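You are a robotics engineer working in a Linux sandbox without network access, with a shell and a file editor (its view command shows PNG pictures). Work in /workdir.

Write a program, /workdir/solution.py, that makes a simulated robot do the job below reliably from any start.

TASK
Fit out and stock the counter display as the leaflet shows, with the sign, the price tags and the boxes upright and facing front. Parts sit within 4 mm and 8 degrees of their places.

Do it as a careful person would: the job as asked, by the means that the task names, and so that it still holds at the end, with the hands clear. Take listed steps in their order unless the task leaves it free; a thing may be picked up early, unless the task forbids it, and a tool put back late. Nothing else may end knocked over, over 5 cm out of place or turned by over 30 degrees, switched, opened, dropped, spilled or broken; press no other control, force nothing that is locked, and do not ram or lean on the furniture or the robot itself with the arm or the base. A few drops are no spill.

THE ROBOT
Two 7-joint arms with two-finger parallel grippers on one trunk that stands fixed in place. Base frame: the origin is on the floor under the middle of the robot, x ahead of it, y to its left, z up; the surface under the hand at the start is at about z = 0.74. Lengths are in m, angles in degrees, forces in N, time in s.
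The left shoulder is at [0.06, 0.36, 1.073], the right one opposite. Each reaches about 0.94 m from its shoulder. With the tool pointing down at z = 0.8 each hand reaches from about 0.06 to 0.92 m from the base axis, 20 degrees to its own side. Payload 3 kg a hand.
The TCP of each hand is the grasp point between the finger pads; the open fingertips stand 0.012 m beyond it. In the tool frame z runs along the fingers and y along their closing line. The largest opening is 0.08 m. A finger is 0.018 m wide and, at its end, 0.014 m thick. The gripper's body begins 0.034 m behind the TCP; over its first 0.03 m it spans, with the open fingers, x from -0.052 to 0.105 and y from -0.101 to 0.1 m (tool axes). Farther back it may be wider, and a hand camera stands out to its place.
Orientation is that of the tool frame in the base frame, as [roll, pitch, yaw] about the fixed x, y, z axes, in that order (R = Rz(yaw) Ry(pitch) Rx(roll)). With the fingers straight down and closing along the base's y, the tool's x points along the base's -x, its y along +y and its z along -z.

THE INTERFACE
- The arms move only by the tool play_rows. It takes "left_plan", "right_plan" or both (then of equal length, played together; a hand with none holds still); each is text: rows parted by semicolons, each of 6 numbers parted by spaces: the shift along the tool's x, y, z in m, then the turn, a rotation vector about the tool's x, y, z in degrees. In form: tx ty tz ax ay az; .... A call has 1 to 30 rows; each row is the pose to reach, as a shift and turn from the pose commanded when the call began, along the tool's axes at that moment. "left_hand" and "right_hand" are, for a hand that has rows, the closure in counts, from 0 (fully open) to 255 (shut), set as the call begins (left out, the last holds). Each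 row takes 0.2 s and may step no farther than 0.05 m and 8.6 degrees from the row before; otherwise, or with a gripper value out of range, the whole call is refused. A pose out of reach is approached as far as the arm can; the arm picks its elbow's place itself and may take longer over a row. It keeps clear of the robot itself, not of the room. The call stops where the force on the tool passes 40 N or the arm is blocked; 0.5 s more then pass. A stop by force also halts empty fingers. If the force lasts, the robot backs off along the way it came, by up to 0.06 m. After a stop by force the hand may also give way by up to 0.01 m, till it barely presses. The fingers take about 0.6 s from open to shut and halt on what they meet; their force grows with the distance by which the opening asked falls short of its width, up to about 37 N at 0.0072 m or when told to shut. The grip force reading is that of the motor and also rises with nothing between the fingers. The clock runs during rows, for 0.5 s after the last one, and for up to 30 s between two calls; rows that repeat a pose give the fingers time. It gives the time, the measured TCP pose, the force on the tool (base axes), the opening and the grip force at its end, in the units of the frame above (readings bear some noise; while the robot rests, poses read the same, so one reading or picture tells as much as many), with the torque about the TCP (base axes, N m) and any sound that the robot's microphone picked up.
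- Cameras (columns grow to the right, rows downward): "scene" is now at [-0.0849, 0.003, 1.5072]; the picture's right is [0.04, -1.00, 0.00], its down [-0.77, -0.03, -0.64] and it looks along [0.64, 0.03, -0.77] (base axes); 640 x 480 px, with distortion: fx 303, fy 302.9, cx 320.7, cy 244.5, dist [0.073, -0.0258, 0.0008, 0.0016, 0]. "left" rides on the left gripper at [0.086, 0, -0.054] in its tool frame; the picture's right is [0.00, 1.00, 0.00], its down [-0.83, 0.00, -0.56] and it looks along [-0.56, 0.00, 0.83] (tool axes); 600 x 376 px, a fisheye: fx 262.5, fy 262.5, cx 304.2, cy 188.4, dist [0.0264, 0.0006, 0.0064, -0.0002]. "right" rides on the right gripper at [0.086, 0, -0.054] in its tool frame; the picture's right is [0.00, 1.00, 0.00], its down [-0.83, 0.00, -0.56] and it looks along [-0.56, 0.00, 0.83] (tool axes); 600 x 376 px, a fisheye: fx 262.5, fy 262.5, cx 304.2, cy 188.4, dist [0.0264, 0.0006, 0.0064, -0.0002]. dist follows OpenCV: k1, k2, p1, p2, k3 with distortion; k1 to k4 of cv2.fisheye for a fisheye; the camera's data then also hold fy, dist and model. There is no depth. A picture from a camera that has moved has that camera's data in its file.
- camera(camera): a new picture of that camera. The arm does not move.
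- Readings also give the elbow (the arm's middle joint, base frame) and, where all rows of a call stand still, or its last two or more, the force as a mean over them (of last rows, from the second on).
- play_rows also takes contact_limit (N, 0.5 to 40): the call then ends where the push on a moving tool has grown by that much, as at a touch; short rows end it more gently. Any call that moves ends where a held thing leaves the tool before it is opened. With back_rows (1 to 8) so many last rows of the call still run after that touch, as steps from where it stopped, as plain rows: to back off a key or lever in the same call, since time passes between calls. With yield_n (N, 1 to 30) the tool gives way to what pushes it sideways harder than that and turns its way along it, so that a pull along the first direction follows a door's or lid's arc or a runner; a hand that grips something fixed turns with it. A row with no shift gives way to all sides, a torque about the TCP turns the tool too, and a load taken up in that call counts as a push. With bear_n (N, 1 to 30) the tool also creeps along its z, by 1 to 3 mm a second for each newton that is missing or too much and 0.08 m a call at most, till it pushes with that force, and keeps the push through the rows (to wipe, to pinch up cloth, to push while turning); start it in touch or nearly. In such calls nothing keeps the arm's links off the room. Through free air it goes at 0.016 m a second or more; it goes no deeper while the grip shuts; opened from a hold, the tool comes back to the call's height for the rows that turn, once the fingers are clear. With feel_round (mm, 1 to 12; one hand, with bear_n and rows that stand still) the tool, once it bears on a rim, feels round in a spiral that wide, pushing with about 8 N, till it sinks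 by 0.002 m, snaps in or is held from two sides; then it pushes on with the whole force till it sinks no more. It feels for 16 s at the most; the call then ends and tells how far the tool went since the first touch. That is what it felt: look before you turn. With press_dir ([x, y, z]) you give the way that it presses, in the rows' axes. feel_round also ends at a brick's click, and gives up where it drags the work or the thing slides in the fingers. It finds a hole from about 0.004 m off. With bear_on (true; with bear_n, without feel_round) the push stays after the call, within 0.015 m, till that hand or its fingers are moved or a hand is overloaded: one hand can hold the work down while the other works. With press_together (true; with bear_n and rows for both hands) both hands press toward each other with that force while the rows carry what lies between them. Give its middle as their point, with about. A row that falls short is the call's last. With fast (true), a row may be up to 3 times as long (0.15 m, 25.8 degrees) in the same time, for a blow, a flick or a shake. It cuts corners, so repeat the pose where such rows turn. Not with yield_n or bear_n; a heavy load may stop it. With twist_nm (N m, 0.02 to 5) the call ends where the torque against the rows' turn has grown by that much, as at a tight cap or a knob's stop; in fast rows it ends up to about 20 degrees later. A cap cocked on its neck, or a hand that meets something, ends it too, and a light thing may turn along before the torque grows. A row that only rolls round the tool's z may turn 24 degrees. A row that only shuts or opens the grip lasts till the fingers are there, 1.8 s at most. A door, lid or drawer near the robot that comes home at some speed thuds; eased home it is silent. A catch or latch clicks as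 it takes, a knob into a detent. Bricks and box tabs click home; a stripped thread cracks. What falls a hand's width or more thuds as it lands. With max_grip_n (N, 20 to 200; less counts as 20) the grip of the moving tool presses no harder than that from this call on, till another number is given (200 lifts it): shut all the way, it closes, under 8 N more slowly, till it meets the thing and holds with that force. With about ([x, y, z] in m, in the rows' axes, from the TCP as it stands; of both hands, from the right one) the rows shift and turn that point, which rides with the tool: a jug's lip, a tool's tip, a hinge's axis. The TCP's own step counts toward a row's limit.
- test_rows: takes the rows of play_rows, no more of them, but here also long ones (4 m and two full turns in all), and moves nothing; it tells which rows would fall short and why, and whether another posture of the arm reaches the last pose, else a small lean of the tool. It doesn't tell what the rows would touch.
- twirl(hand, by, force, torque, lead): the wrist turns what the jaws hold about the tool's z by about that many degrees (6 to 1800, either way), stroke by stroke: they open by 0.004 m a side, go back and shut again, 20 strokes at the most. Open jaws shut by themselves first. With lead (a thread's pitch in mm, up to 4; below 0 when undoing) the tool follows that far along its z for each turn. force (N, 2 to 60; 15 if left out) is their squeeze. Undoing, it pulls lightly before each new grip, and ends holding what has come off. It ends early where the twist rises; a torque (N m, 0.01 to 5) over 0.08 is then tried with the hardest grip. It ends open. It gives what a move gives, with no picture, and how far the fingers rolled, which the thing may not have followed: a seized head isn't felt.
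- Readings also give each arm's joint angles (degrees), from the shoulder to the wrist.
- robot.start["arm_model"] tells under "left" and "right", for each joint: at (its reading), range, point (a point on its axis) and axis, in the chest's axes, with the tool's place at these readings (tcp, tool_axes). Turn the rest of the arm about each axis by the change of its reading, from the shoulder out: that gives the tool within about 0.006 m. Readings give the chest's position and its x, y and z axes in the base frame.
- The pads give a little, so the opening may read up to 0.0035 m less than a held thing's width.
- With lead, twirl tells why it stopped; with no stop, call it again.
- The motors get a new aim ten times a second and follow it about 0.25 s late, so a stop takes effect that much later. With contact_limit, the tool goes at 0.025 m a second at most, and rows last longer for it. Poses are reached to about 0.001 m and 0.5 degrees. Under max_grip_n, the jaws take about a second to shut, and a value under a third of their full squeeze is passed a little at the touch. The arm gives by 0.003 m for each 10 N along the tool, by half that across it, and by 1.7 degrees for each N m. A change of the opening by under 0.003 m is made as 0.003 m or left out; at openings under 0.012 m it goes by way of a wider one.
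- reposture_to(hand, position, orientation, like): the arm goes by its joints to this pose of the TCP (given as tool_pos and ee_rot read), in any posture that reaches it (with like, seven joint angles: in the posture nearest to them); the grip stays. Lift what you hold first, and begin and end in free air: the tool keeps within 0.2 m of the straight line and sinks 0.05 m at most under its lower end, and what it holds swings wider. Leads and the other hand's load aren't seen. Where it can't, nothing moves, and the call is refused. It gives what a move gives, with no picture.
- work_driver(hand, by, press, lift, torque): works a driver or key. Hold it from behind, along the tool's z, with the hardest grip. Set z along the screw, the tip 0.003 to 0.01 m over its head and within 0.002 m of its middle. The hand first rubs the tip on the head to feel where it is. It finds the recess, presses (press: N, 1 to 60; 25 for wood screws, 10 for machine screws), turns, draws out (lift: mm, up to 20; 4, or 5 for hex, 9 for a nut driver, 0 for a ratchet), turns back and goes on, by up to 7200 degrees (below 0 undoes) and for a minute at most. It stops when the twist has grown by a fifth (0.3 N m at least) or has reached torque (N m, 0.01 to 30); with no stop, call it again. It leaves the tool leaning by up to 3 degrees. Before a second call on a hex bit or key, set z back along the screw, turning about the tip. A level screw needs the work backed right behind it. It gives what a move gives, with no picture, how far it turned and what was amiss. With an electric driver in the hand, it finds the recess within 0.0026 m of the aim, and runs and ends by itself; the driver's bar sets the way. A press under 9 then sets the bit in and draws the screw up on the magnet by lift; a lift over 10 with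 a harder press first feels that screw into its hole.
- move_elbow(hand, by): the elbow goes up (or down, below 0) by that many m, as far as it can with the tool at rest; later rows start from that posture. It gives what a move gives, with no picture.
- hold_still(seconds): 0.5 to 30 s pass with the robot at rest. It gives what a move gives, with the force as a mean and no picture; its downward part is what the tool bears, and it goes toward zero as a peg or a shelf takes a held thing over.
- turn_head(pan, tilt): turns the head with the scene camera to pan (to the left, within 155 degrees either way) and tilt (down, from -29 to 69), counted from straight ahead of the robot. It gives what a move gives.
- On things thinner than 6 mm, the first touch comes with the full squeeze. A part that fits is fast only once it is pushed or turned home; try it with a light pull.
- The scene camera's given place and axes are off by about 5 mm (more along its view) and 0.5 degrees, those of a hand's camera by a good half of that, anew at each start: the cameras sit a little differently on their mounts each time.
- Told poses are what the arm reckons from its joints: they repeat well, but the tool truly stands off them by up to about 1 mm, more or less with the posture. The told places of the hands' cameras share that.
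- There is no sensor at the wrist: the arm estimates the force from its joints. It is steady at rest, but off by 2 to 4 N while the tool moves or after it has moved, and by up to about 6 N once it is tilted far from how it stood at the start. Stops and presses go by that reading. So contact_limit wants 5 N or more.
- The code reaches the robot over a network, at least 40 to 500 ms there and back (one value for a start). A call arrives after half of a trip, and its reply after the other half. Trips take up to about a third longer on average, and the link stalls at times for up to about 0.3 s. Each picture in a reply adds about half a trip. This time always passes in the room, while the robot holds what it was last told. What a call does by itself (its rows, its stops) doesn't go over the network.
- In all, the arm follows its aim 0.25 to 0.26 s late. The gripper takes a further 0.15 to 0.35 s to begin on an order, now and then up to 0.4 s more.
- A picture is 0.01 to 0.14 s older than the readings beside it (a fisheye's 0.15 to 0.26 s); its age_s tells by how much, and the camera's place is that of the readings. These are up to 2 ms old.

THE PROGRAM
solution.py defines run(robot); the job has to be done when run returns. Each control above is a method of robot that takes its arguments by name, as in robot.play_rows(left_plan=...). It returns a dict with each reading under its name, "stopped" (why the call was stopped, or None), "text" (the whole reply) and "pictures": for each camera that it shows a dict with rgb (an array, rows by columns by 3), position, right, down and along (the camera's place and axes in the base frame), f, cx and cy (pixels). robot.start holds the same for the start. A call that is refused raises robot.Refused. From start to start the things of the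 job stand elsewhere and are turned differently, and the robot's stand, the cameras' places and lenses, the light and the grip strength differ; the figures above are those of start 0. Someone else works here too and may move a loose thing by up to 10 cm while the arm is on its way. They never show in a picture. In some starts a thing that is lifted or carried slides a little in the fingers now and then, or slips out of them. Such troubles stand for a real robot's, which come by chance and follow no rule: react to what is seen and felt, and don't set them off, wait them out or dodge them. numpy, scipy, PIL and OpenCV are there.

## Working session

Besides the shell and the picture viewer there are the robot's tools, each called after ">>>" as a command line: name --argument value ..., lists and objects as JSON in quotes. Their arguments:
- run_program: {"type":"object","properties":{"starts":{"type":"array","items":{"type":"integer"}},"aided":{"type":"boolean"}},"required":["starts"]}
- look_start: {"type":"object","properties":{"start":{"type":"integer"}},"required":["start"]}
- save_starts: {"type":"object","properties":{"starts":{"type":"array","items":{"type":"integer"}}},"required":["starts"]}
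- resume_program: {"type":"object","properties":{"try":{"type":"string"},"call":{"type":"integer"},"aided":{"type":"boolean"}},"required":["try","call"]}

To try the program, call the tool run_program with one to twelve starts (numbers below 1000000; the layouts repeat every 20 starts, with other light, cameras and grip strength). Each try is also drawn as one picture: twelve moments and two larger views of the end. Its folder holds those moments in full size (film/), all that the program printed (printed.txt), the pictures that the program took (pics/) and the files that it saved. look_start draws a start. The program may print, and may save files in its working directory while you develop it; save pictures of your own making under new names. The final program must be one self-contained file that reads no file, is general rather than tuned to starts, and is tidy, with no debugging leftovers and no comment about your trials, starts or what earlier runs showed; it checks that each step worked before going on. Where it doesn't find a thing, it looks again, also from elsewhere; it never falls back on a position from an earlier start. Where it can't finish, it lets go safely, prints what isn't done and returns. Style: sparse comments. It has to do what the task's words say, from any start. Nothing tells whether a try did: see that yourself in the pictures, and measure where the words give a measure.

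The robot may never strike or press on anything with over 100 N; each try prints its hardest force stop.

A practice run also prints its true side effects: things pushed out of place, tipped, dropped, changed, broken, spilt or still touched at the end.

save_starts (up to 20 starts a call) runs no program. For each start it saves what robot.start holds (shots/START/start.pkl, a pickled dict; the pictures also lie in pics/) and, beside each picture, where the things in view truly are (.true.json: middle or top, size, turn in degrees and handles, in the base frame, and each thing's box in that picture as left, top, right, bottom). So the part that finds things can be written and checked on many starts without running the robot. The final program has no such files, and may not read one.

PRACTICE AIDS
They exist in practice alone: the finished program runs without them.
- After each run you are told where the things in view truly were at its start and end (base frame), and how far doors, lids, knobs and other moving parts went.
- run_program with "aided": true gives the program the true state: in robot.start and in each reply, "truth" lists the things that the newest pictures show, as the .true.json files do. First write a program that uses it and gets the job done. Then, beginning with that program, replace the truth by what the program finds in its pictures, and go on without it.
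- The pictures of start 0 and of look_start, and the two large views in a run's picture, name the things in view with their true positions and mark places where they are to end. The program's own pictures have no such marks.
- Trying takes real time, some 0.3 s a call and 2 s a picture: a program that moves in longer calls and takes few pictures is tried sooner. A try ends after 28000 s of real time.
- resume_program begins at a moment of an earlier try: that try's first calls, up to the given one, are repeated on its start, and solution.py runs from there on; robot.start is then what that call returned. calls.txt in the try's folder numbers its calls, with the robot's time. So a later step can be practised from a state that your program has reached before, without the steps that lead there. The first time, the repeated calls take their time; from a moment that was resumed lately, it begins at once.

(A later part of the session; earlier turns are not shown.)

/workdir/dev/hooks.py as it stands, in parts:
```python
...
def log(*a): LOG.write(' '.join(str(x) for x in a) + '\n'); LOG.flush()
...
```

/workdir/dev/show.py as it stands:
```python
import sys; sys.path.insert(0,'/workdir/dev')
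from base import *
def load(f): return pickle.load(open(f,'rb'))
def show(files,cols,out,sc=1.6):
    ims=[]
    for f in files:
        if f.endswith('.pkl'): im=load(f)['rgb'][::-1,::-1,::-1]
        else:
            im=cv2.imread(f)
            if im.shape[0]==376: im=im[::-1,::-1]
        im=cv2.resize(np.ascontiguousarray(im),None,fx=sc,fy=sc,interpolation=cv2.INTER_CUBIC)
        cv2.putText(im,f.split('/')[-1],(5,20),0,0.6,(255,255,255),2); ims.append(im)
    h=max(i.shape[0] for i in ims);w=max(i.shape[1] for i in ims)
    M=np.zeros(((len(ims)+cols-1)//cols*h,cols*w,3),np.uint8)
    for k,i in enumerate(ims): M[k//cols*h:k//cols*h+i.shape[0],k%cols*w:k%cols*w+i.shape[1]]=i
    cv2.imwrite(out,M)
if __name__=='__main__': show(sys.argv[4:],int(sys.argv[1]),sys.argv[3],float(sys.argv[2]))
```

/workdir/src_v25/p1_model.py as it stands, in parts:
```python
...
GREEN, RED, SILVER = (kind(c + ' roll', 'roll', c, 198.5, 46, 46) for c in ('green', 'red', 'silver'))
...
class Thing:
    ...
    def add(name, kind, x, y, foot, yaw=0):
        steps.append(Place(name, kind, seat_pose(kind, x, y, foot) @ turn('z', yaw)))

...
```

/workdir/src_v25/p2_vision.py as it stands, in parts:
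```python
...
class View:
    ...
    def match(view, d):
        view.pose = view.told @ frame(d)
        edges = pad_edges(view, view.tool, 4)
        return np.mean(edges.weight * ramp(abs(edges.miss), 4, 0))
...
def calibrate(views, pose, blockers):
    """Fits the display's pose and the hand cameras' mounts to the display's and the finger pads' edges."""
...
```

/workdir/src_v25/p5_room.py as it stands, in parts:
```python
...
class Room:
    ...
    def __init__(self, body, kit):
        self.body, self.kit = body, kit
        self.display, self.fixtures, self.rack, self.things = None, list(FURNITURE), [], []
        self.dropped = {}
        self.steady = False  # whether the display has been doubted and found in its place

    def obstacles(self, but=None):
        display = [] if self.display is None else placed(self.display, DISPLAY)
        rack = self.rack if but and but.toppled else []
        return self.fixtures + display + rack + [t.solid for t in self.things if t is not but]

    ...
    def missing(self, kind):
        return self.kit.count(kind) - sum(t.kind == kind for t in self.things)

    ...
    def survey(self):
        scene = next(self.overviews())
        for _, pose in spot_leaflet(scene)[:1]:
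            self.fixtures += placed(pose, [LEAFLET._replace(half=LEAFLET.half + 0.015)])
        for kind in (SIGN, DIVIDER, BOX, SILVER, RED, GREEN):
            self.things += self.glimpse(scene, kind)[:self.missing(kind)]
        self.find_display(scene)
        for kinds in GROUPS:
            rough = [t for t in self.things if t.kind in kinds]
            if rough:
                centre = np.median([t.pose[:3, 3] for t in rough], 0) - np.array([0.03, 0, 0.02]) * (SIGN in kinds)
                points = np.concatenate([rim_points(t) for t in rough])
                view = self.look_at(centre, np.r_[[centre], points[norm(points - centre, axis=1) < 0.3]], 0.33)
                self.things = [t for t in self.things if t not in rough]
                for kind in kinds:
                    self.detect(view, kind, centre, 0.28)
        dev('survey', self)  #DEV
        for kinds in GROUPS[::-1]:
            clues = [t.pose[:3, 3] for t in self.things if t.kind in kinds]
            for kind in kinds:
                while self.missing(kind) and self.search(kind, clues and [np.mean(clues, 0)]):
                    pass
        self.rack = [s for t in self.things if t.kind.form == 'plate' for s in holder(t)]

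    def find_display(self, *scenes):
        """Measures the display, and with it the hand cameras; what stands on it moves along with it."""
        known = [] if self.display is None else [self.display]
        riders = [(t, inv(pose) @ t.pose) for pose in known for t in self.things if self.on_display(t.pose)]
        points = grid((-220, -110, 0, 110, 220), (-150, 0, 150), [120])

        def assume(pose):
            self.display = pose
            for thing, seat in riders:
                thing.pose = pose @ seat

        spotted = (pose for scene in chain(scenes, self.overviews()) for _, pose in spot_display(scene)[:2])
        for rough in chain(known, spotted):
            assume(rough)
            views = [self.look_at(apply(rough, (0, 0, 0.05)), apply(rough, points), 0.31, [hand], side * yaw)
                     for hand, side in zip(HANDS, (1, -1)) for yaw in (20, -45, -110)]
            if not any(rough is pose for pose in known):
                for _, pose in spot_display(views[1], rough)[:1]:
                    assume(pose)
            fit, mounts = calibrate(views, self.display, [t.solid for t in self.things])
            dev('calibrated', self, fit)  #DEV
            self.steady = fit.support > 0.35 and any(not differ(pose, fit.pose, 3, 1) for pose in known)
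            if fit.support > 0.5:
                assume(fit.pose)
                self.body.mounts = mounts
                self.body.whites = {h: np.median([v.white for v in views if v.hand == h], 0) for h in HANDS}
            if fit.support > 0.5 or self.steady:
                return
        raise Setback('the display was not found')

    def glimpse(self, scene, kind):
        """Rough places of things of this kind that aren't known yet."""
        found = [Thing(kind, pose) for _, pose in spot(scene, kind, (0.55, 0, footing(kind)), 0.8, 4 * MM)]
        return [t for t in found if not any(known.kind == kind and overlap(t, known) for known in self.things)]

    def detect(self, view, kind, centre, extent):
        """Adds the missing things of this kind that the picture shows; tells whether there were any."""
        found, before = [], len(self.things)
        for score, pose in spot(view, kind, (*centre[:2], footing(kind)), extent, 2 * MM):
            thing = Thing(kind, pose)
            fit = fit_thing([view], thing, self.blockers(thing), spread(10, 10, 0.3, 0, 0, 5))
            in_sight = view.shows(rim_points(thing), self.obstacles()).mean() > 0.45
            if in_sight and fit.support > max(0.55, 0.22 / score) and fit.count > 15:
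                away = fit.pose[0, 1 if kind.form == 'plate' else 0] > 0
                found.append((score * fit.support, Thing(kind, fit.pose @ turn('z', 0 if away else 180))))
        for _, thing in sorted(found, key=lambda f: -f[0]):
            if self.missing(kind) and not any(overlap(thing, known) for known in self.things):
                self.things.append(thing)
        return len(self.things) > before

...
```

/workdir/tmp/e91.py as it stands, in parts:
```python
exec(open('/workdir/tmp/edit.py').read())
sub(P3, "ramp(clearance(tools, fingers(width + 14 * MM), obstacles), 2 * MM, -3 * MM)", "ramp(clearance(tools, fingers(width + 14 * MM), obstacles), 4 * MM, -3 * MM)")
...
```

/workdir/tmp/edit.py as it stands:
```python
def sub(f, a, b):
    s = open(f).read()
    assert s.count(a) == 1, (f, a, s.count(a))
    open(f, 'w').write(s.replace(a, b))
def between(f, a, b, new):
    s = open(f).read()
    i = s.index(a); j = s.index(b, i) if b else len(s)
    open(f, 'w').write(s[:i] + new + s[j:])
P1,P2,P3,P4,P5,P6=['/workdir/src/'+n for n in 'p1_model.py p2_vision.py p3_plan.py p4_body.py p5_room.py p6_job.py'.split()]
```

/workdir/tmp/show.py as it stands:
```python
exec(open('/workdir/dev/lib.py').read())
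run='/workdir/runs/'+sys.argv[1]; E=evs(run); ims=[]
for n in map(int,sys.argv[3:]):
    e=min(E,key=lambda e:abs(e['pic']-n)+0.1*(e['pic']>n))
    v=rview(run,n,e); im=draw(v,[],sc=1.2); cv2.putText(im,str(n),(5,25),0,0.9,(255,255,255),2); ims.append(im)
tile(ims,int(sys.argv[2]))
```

```bash
cd /workdir && cat > tmp/e92.py <<'EOF'
exec(open('/workdir/tmp/edit.py').read())
sub(P5, """        self.dropped = {}
""", """        self.glimpsed, self.dropped = [], {}
""")
sub(P5, "[t.solid for t in self.things if t is not but]", "[t.solid for t in self.things + self.glimpsed if t is not but]")
sub(P5, "            self.things += self.glimpse(scene, kind)[:self.missing(kind)]", "            self.glimpsed += self.glimpse(scene, kind)[:self.missing(kind)]")
sub(P5, "            rough = [t for t in self.things if t.kind in kinds]", "            rough = [t for t in self.glimpsed if t.kind in kinds]")
sub(P5, "                self.things = [t for t in self.things if t not in rough]", "                self.glimpsed = [t for t in self.glimpsed if t not in rough]")
sub(P5, "calibrate(views, self.display, [t.solid for t in self.things])", "calibrate(views, self.display, [t.solid for t in self.things + self.glimpsed])")
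sub(P5, """            if in_sight and fit.support > max(0.55, 0.22 / score) and fit.count > 15:
""", """            bare_table = kind == SILVER and fit.ends < 0.55
            if in_sight and not bare_table and fit.support > max(0.55, 0.22 / score) and fit.count > 15:
""")
EOF
python3 tmp/e92.py; python3 tmp/show.py 055_start253 3 27 28 29 30 31 32 33 34 38
```

```text
(no output)
```

View /workdir/tmp/a.png

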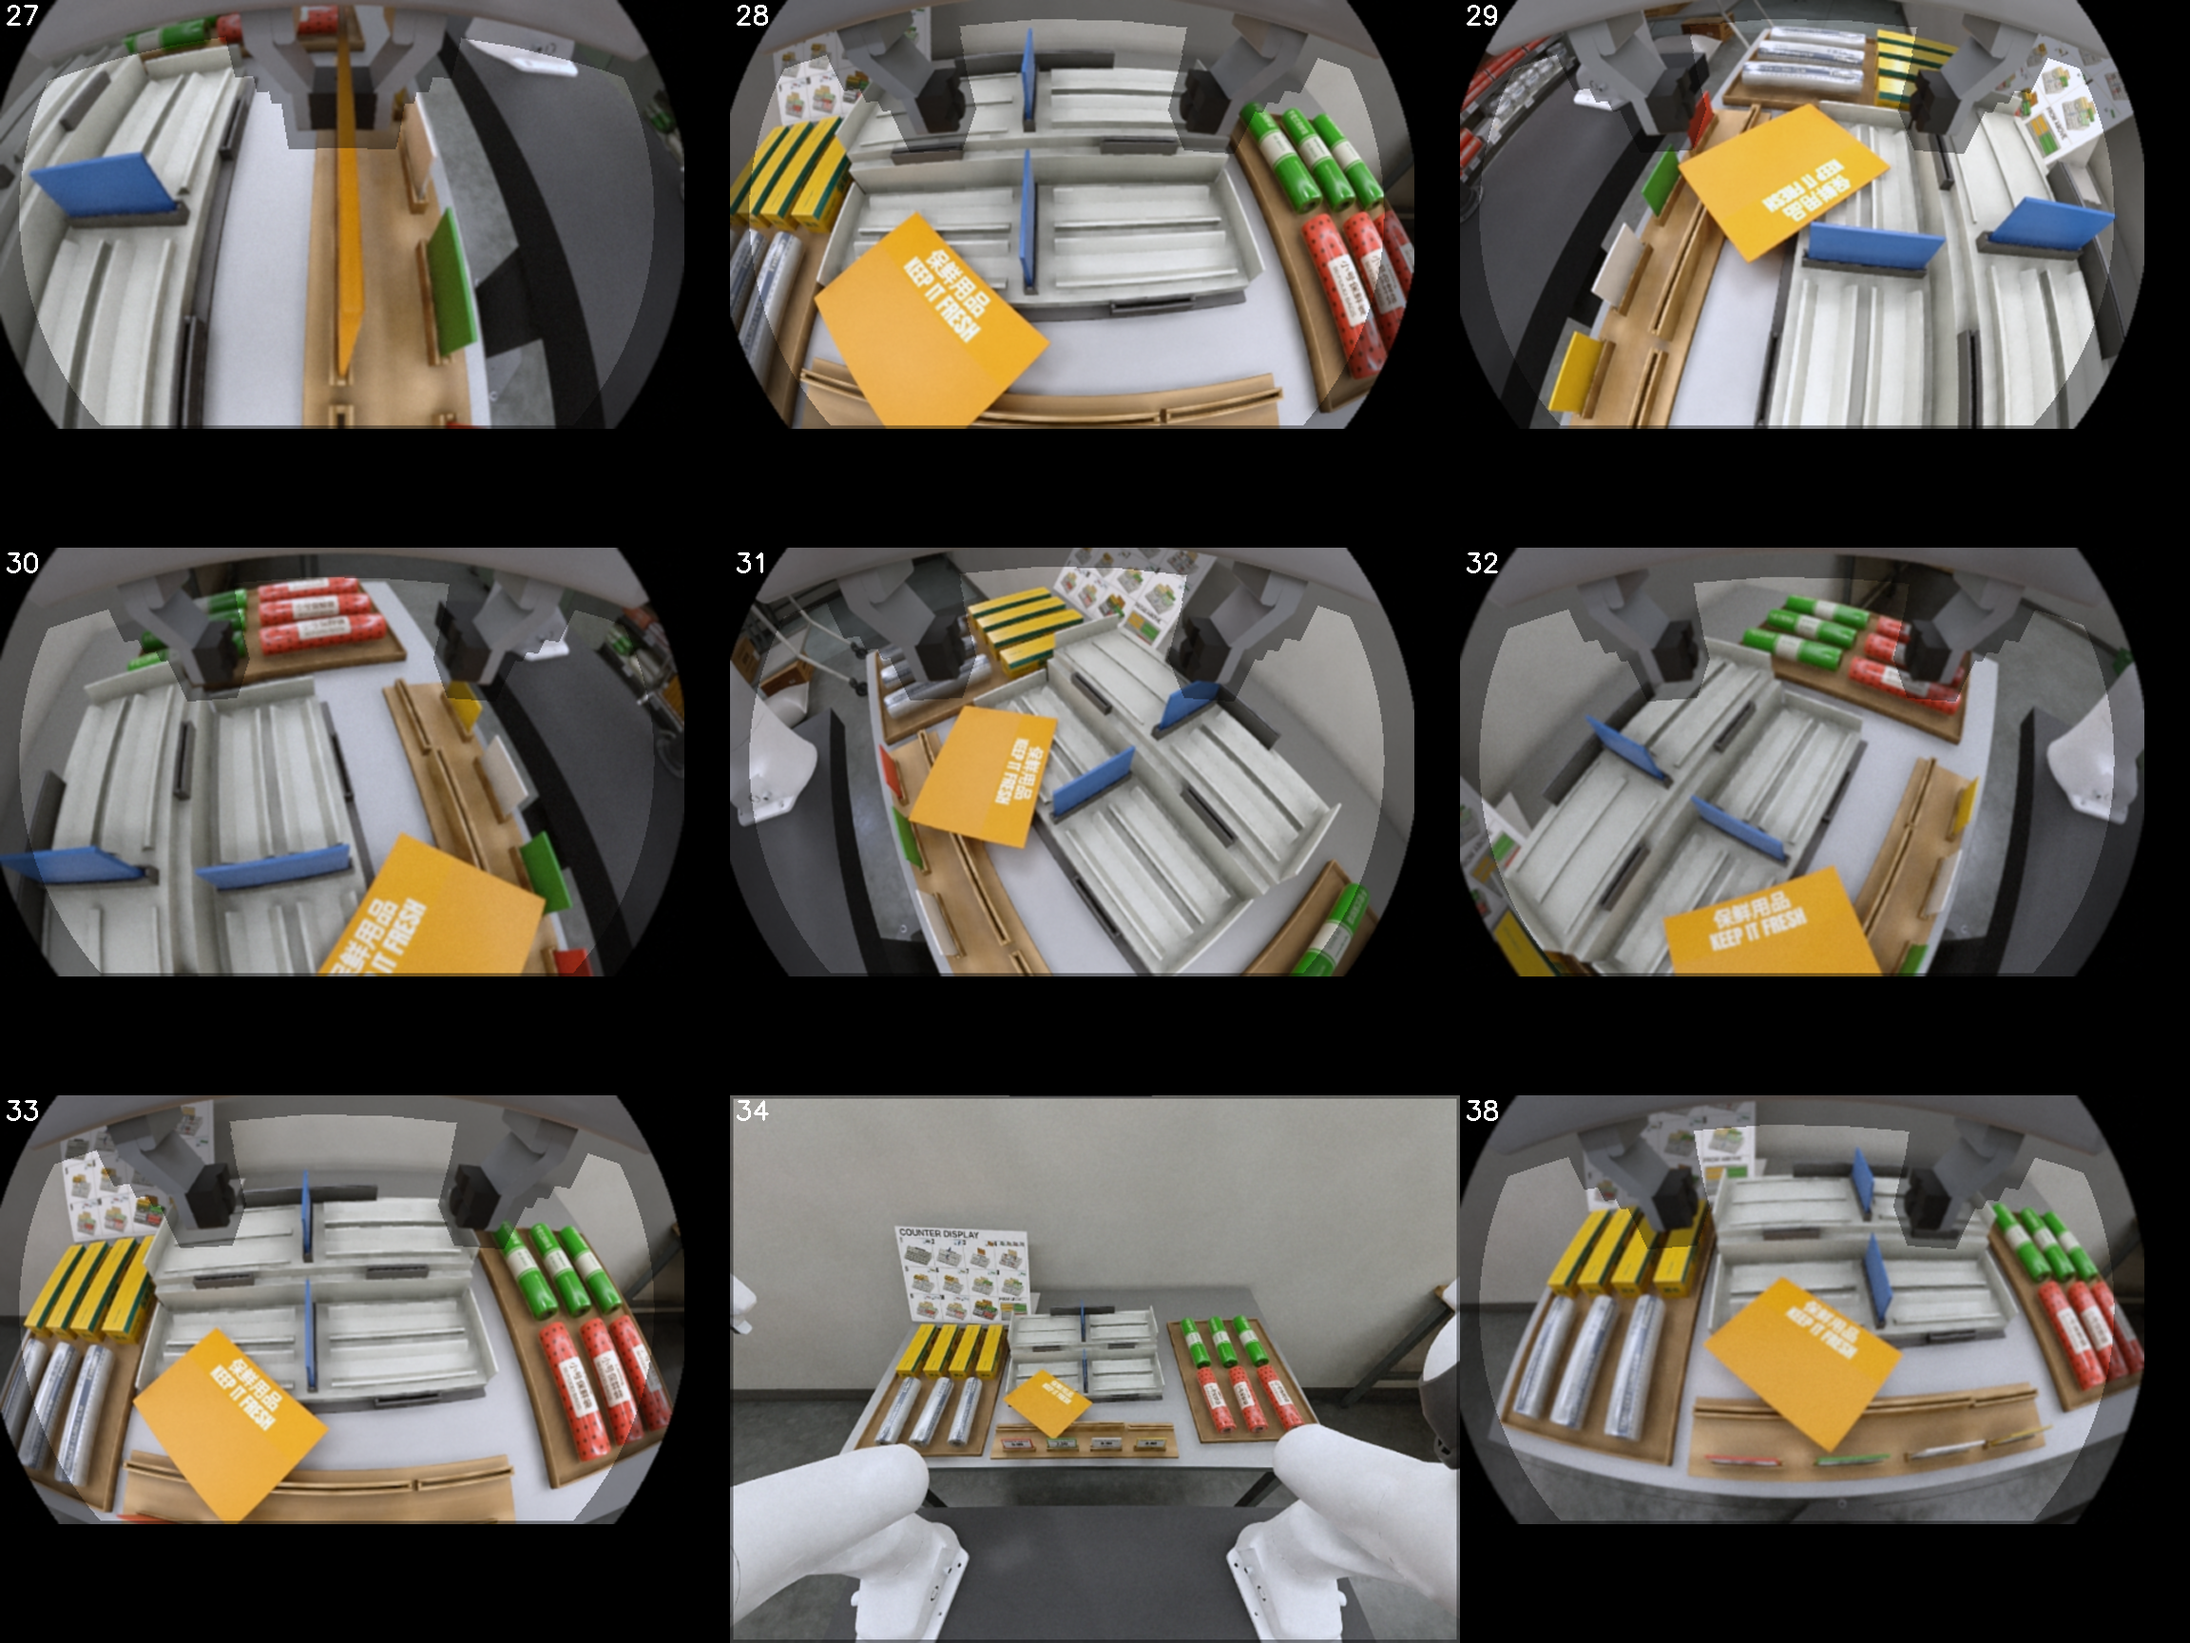

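```bash
cd /workdir && cat > tmp/t79.py <<'EOF'
import glob,re,collections
n=collections.Counter(); ev=[]; seen=set()
for run in sorted(glob.glob('/workdir/runs/0*')):
    try: L=open(run+'/log.txt').read().split('\n')
    except Exception: continue
    if not any(l.startswith('  calibrated p7') for l in L): continue
    st=run.split('start')[1]; cur=None; k=0; out=open(run+'/printed.txt').read().strip().split('\n')[-1][:40]
    for l in L:
        m=re.match(r'([a-z ,]+): [lr] c',l)
        if m: cur=m[1]
        if l.startswith('  gripped'): k+=1; n[re.sub(r'(upper|lower|yellow|green|white|red|silver|top) ','',cur.split(',')[0])]+=1
        if 'left the tool' in l and 'STOP' in l: ev.append((run[-13:],cur,k,l.split('STOP')[1][:30],out))
    n['runs']+=1; seen.add(st)
print(n,len(seen))
for e in ev: print(*e,sep=' | ')
EOF
python3 tmp/t79.py
```

```text
Counter({'roll': 1452, 'tag': 744, 'box': 674, 'divider': 365, 'sign': 193, 'runs': 187}) 170
s/014_start68 | box, top back | 10 |  stopped in row 7 (left hand): | The display is fitted out and stocked.
s/015_start61 | box, front | 9 |  stopped in row 7 (left hand): | The display is fitted out and stocked.
s/015_start65 | green tag | 5 |  stopped in row 13 (right hand | Not done: green tag; white tag; red tag;
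s/015_start66 | box, front | 9 |  stopped in row 5 (left hand): | The display is fitted out and stocked.
s/015_start66 | box, top front | 12 |  stopped in row 7 (left hand): | The display is fitted out and stocked.
s/015_start71 | box, front | 9 |  stopped in row 8 (left hand): | Not done: box, top front; green roll, ba
s/015_start71 | box, top front | 12 |  stopped in row 10 (left hand) | Not done: box, top front; green roll, ba
s/015_start73 | box, back | 9 |  stopped in row 11 (left hand) | The display is fitted out and stocked.
s/016_start75 | box, front | 10 |  stopped in row 5 (left hand): | The display is fitted out and stocked.
s/024_start83 | white tag | 6 |  stopped in row 5 (left hand): | Not done: white tag; red tag; box, back;
s/024_start93 | box, front | 9 |  stopped in row 4 (left hand): | The display is fitted out and stocked.
s/024_start99 | box, front | 9 |  stopped in row 8 (left hand): | The display is fitted out and stocked.
/029_start103 | red tag | 7 |  stopped in row 12 (right hand | Not done: red tag; box, back; box, front
/037_start114 | box, front | 9 |  stopped in row 5 (left hand): | The display is fitted out and stocked.
/041_start131 | white tag | 6 |  stopped in row 5 (left hand): | The display is fitted out and stocked.
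/041_start133 | box, back | 8 |  stopped in row 5 (left hand): | Not done: top box, front; green roll, ba
/046_start153 | box, back | 8 |  stopped in row 7 (left hand): | The display is fitted out and stocked.
/046_start154 | top box, front | 11 |  stopped in row 7 (left hand): | The display is fitted out and stocked.
/046_start159 | top box, back | 10 |  stopped in row 5 (left hand): | The display is fitted out and stocked.
/047_start168 | green roll, top | 14 |  stopped in row 15 (left hand) | Not done: green roll, top; red roll, bac
/047_start188 | top box, front | 11 |  stopped in row 5 (left hand): | Not done: silver roll, back; silver roll
/047_start188 | top box, front | 12 |  stopped in row 6 (left hand): | Not done: silver roll, back; silver roll
/047_start194 | box, back | 8 |  stopped in row 5 (left hand): | The display is fitted out and stocked.
/047_start207 | green tag | 5 |  stopped in row 7 (left hand): | Not done: green tag; white tag; red tag;
/051_start232 | upper divider | 1 |  stopped in row 8 (left hand): | The display is fitted out and stocked.
/052_start159 | box, front | 9 |  stopped in row 6 (left hand): | The display is fitted out and stocked.
/052_start168 | green tag | 6 |  stopped in row 4 (left hand): | The display is fitted out and stocked.
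/052_start242 | top box, front | 11 |  stopped in row 6 (left hand): | The display is fitted out and stocked.
/054_start249 | box, back | 8 |  stopped in row 9 (left hand): | The display is fitted out and stocked.
/054_start267 | red tag | 7 |  stopped in row 4 (left hand): | The display is fitted out and stocked.
/054_start274 | red tag | 7 |  stopped in row 6 (right hand) | The display is fitted out and stocked.
/054_start287 | white tag | 6 |  stopped in row 11 (left hand) | The display is fitted out and stocked.
/055_start253 | sign | 3 |  stopped in row 8 (left hand): | Not done: sign; yellow tag; green tag; w
```

```bash
cd /workdir && ./build.sh dev && cp -r src src_v26 && wc -l src/* solution.py && cat build.sh
```

```text
1974 solution.py
   235 src/p1_model.py
   528 src/p2_vision.py
   265 src/p3_plan.py
   153 src/p4_body.py
   259 src/p5_room.py
   452 src/p6_job.py
  1974 solution.py
  3866 total
#!/bin/sh
# build.sh dev|final
cd /workdir
if [ "$1" = final ]; then cat src/p*.py | grep -v '#DEV' > solution.py; else cat src/p*.py dev/hooks.py > solution.py; fi
python3 -m py_compile solution.py && rm -rf __pycache__; wc -l solution.py
```

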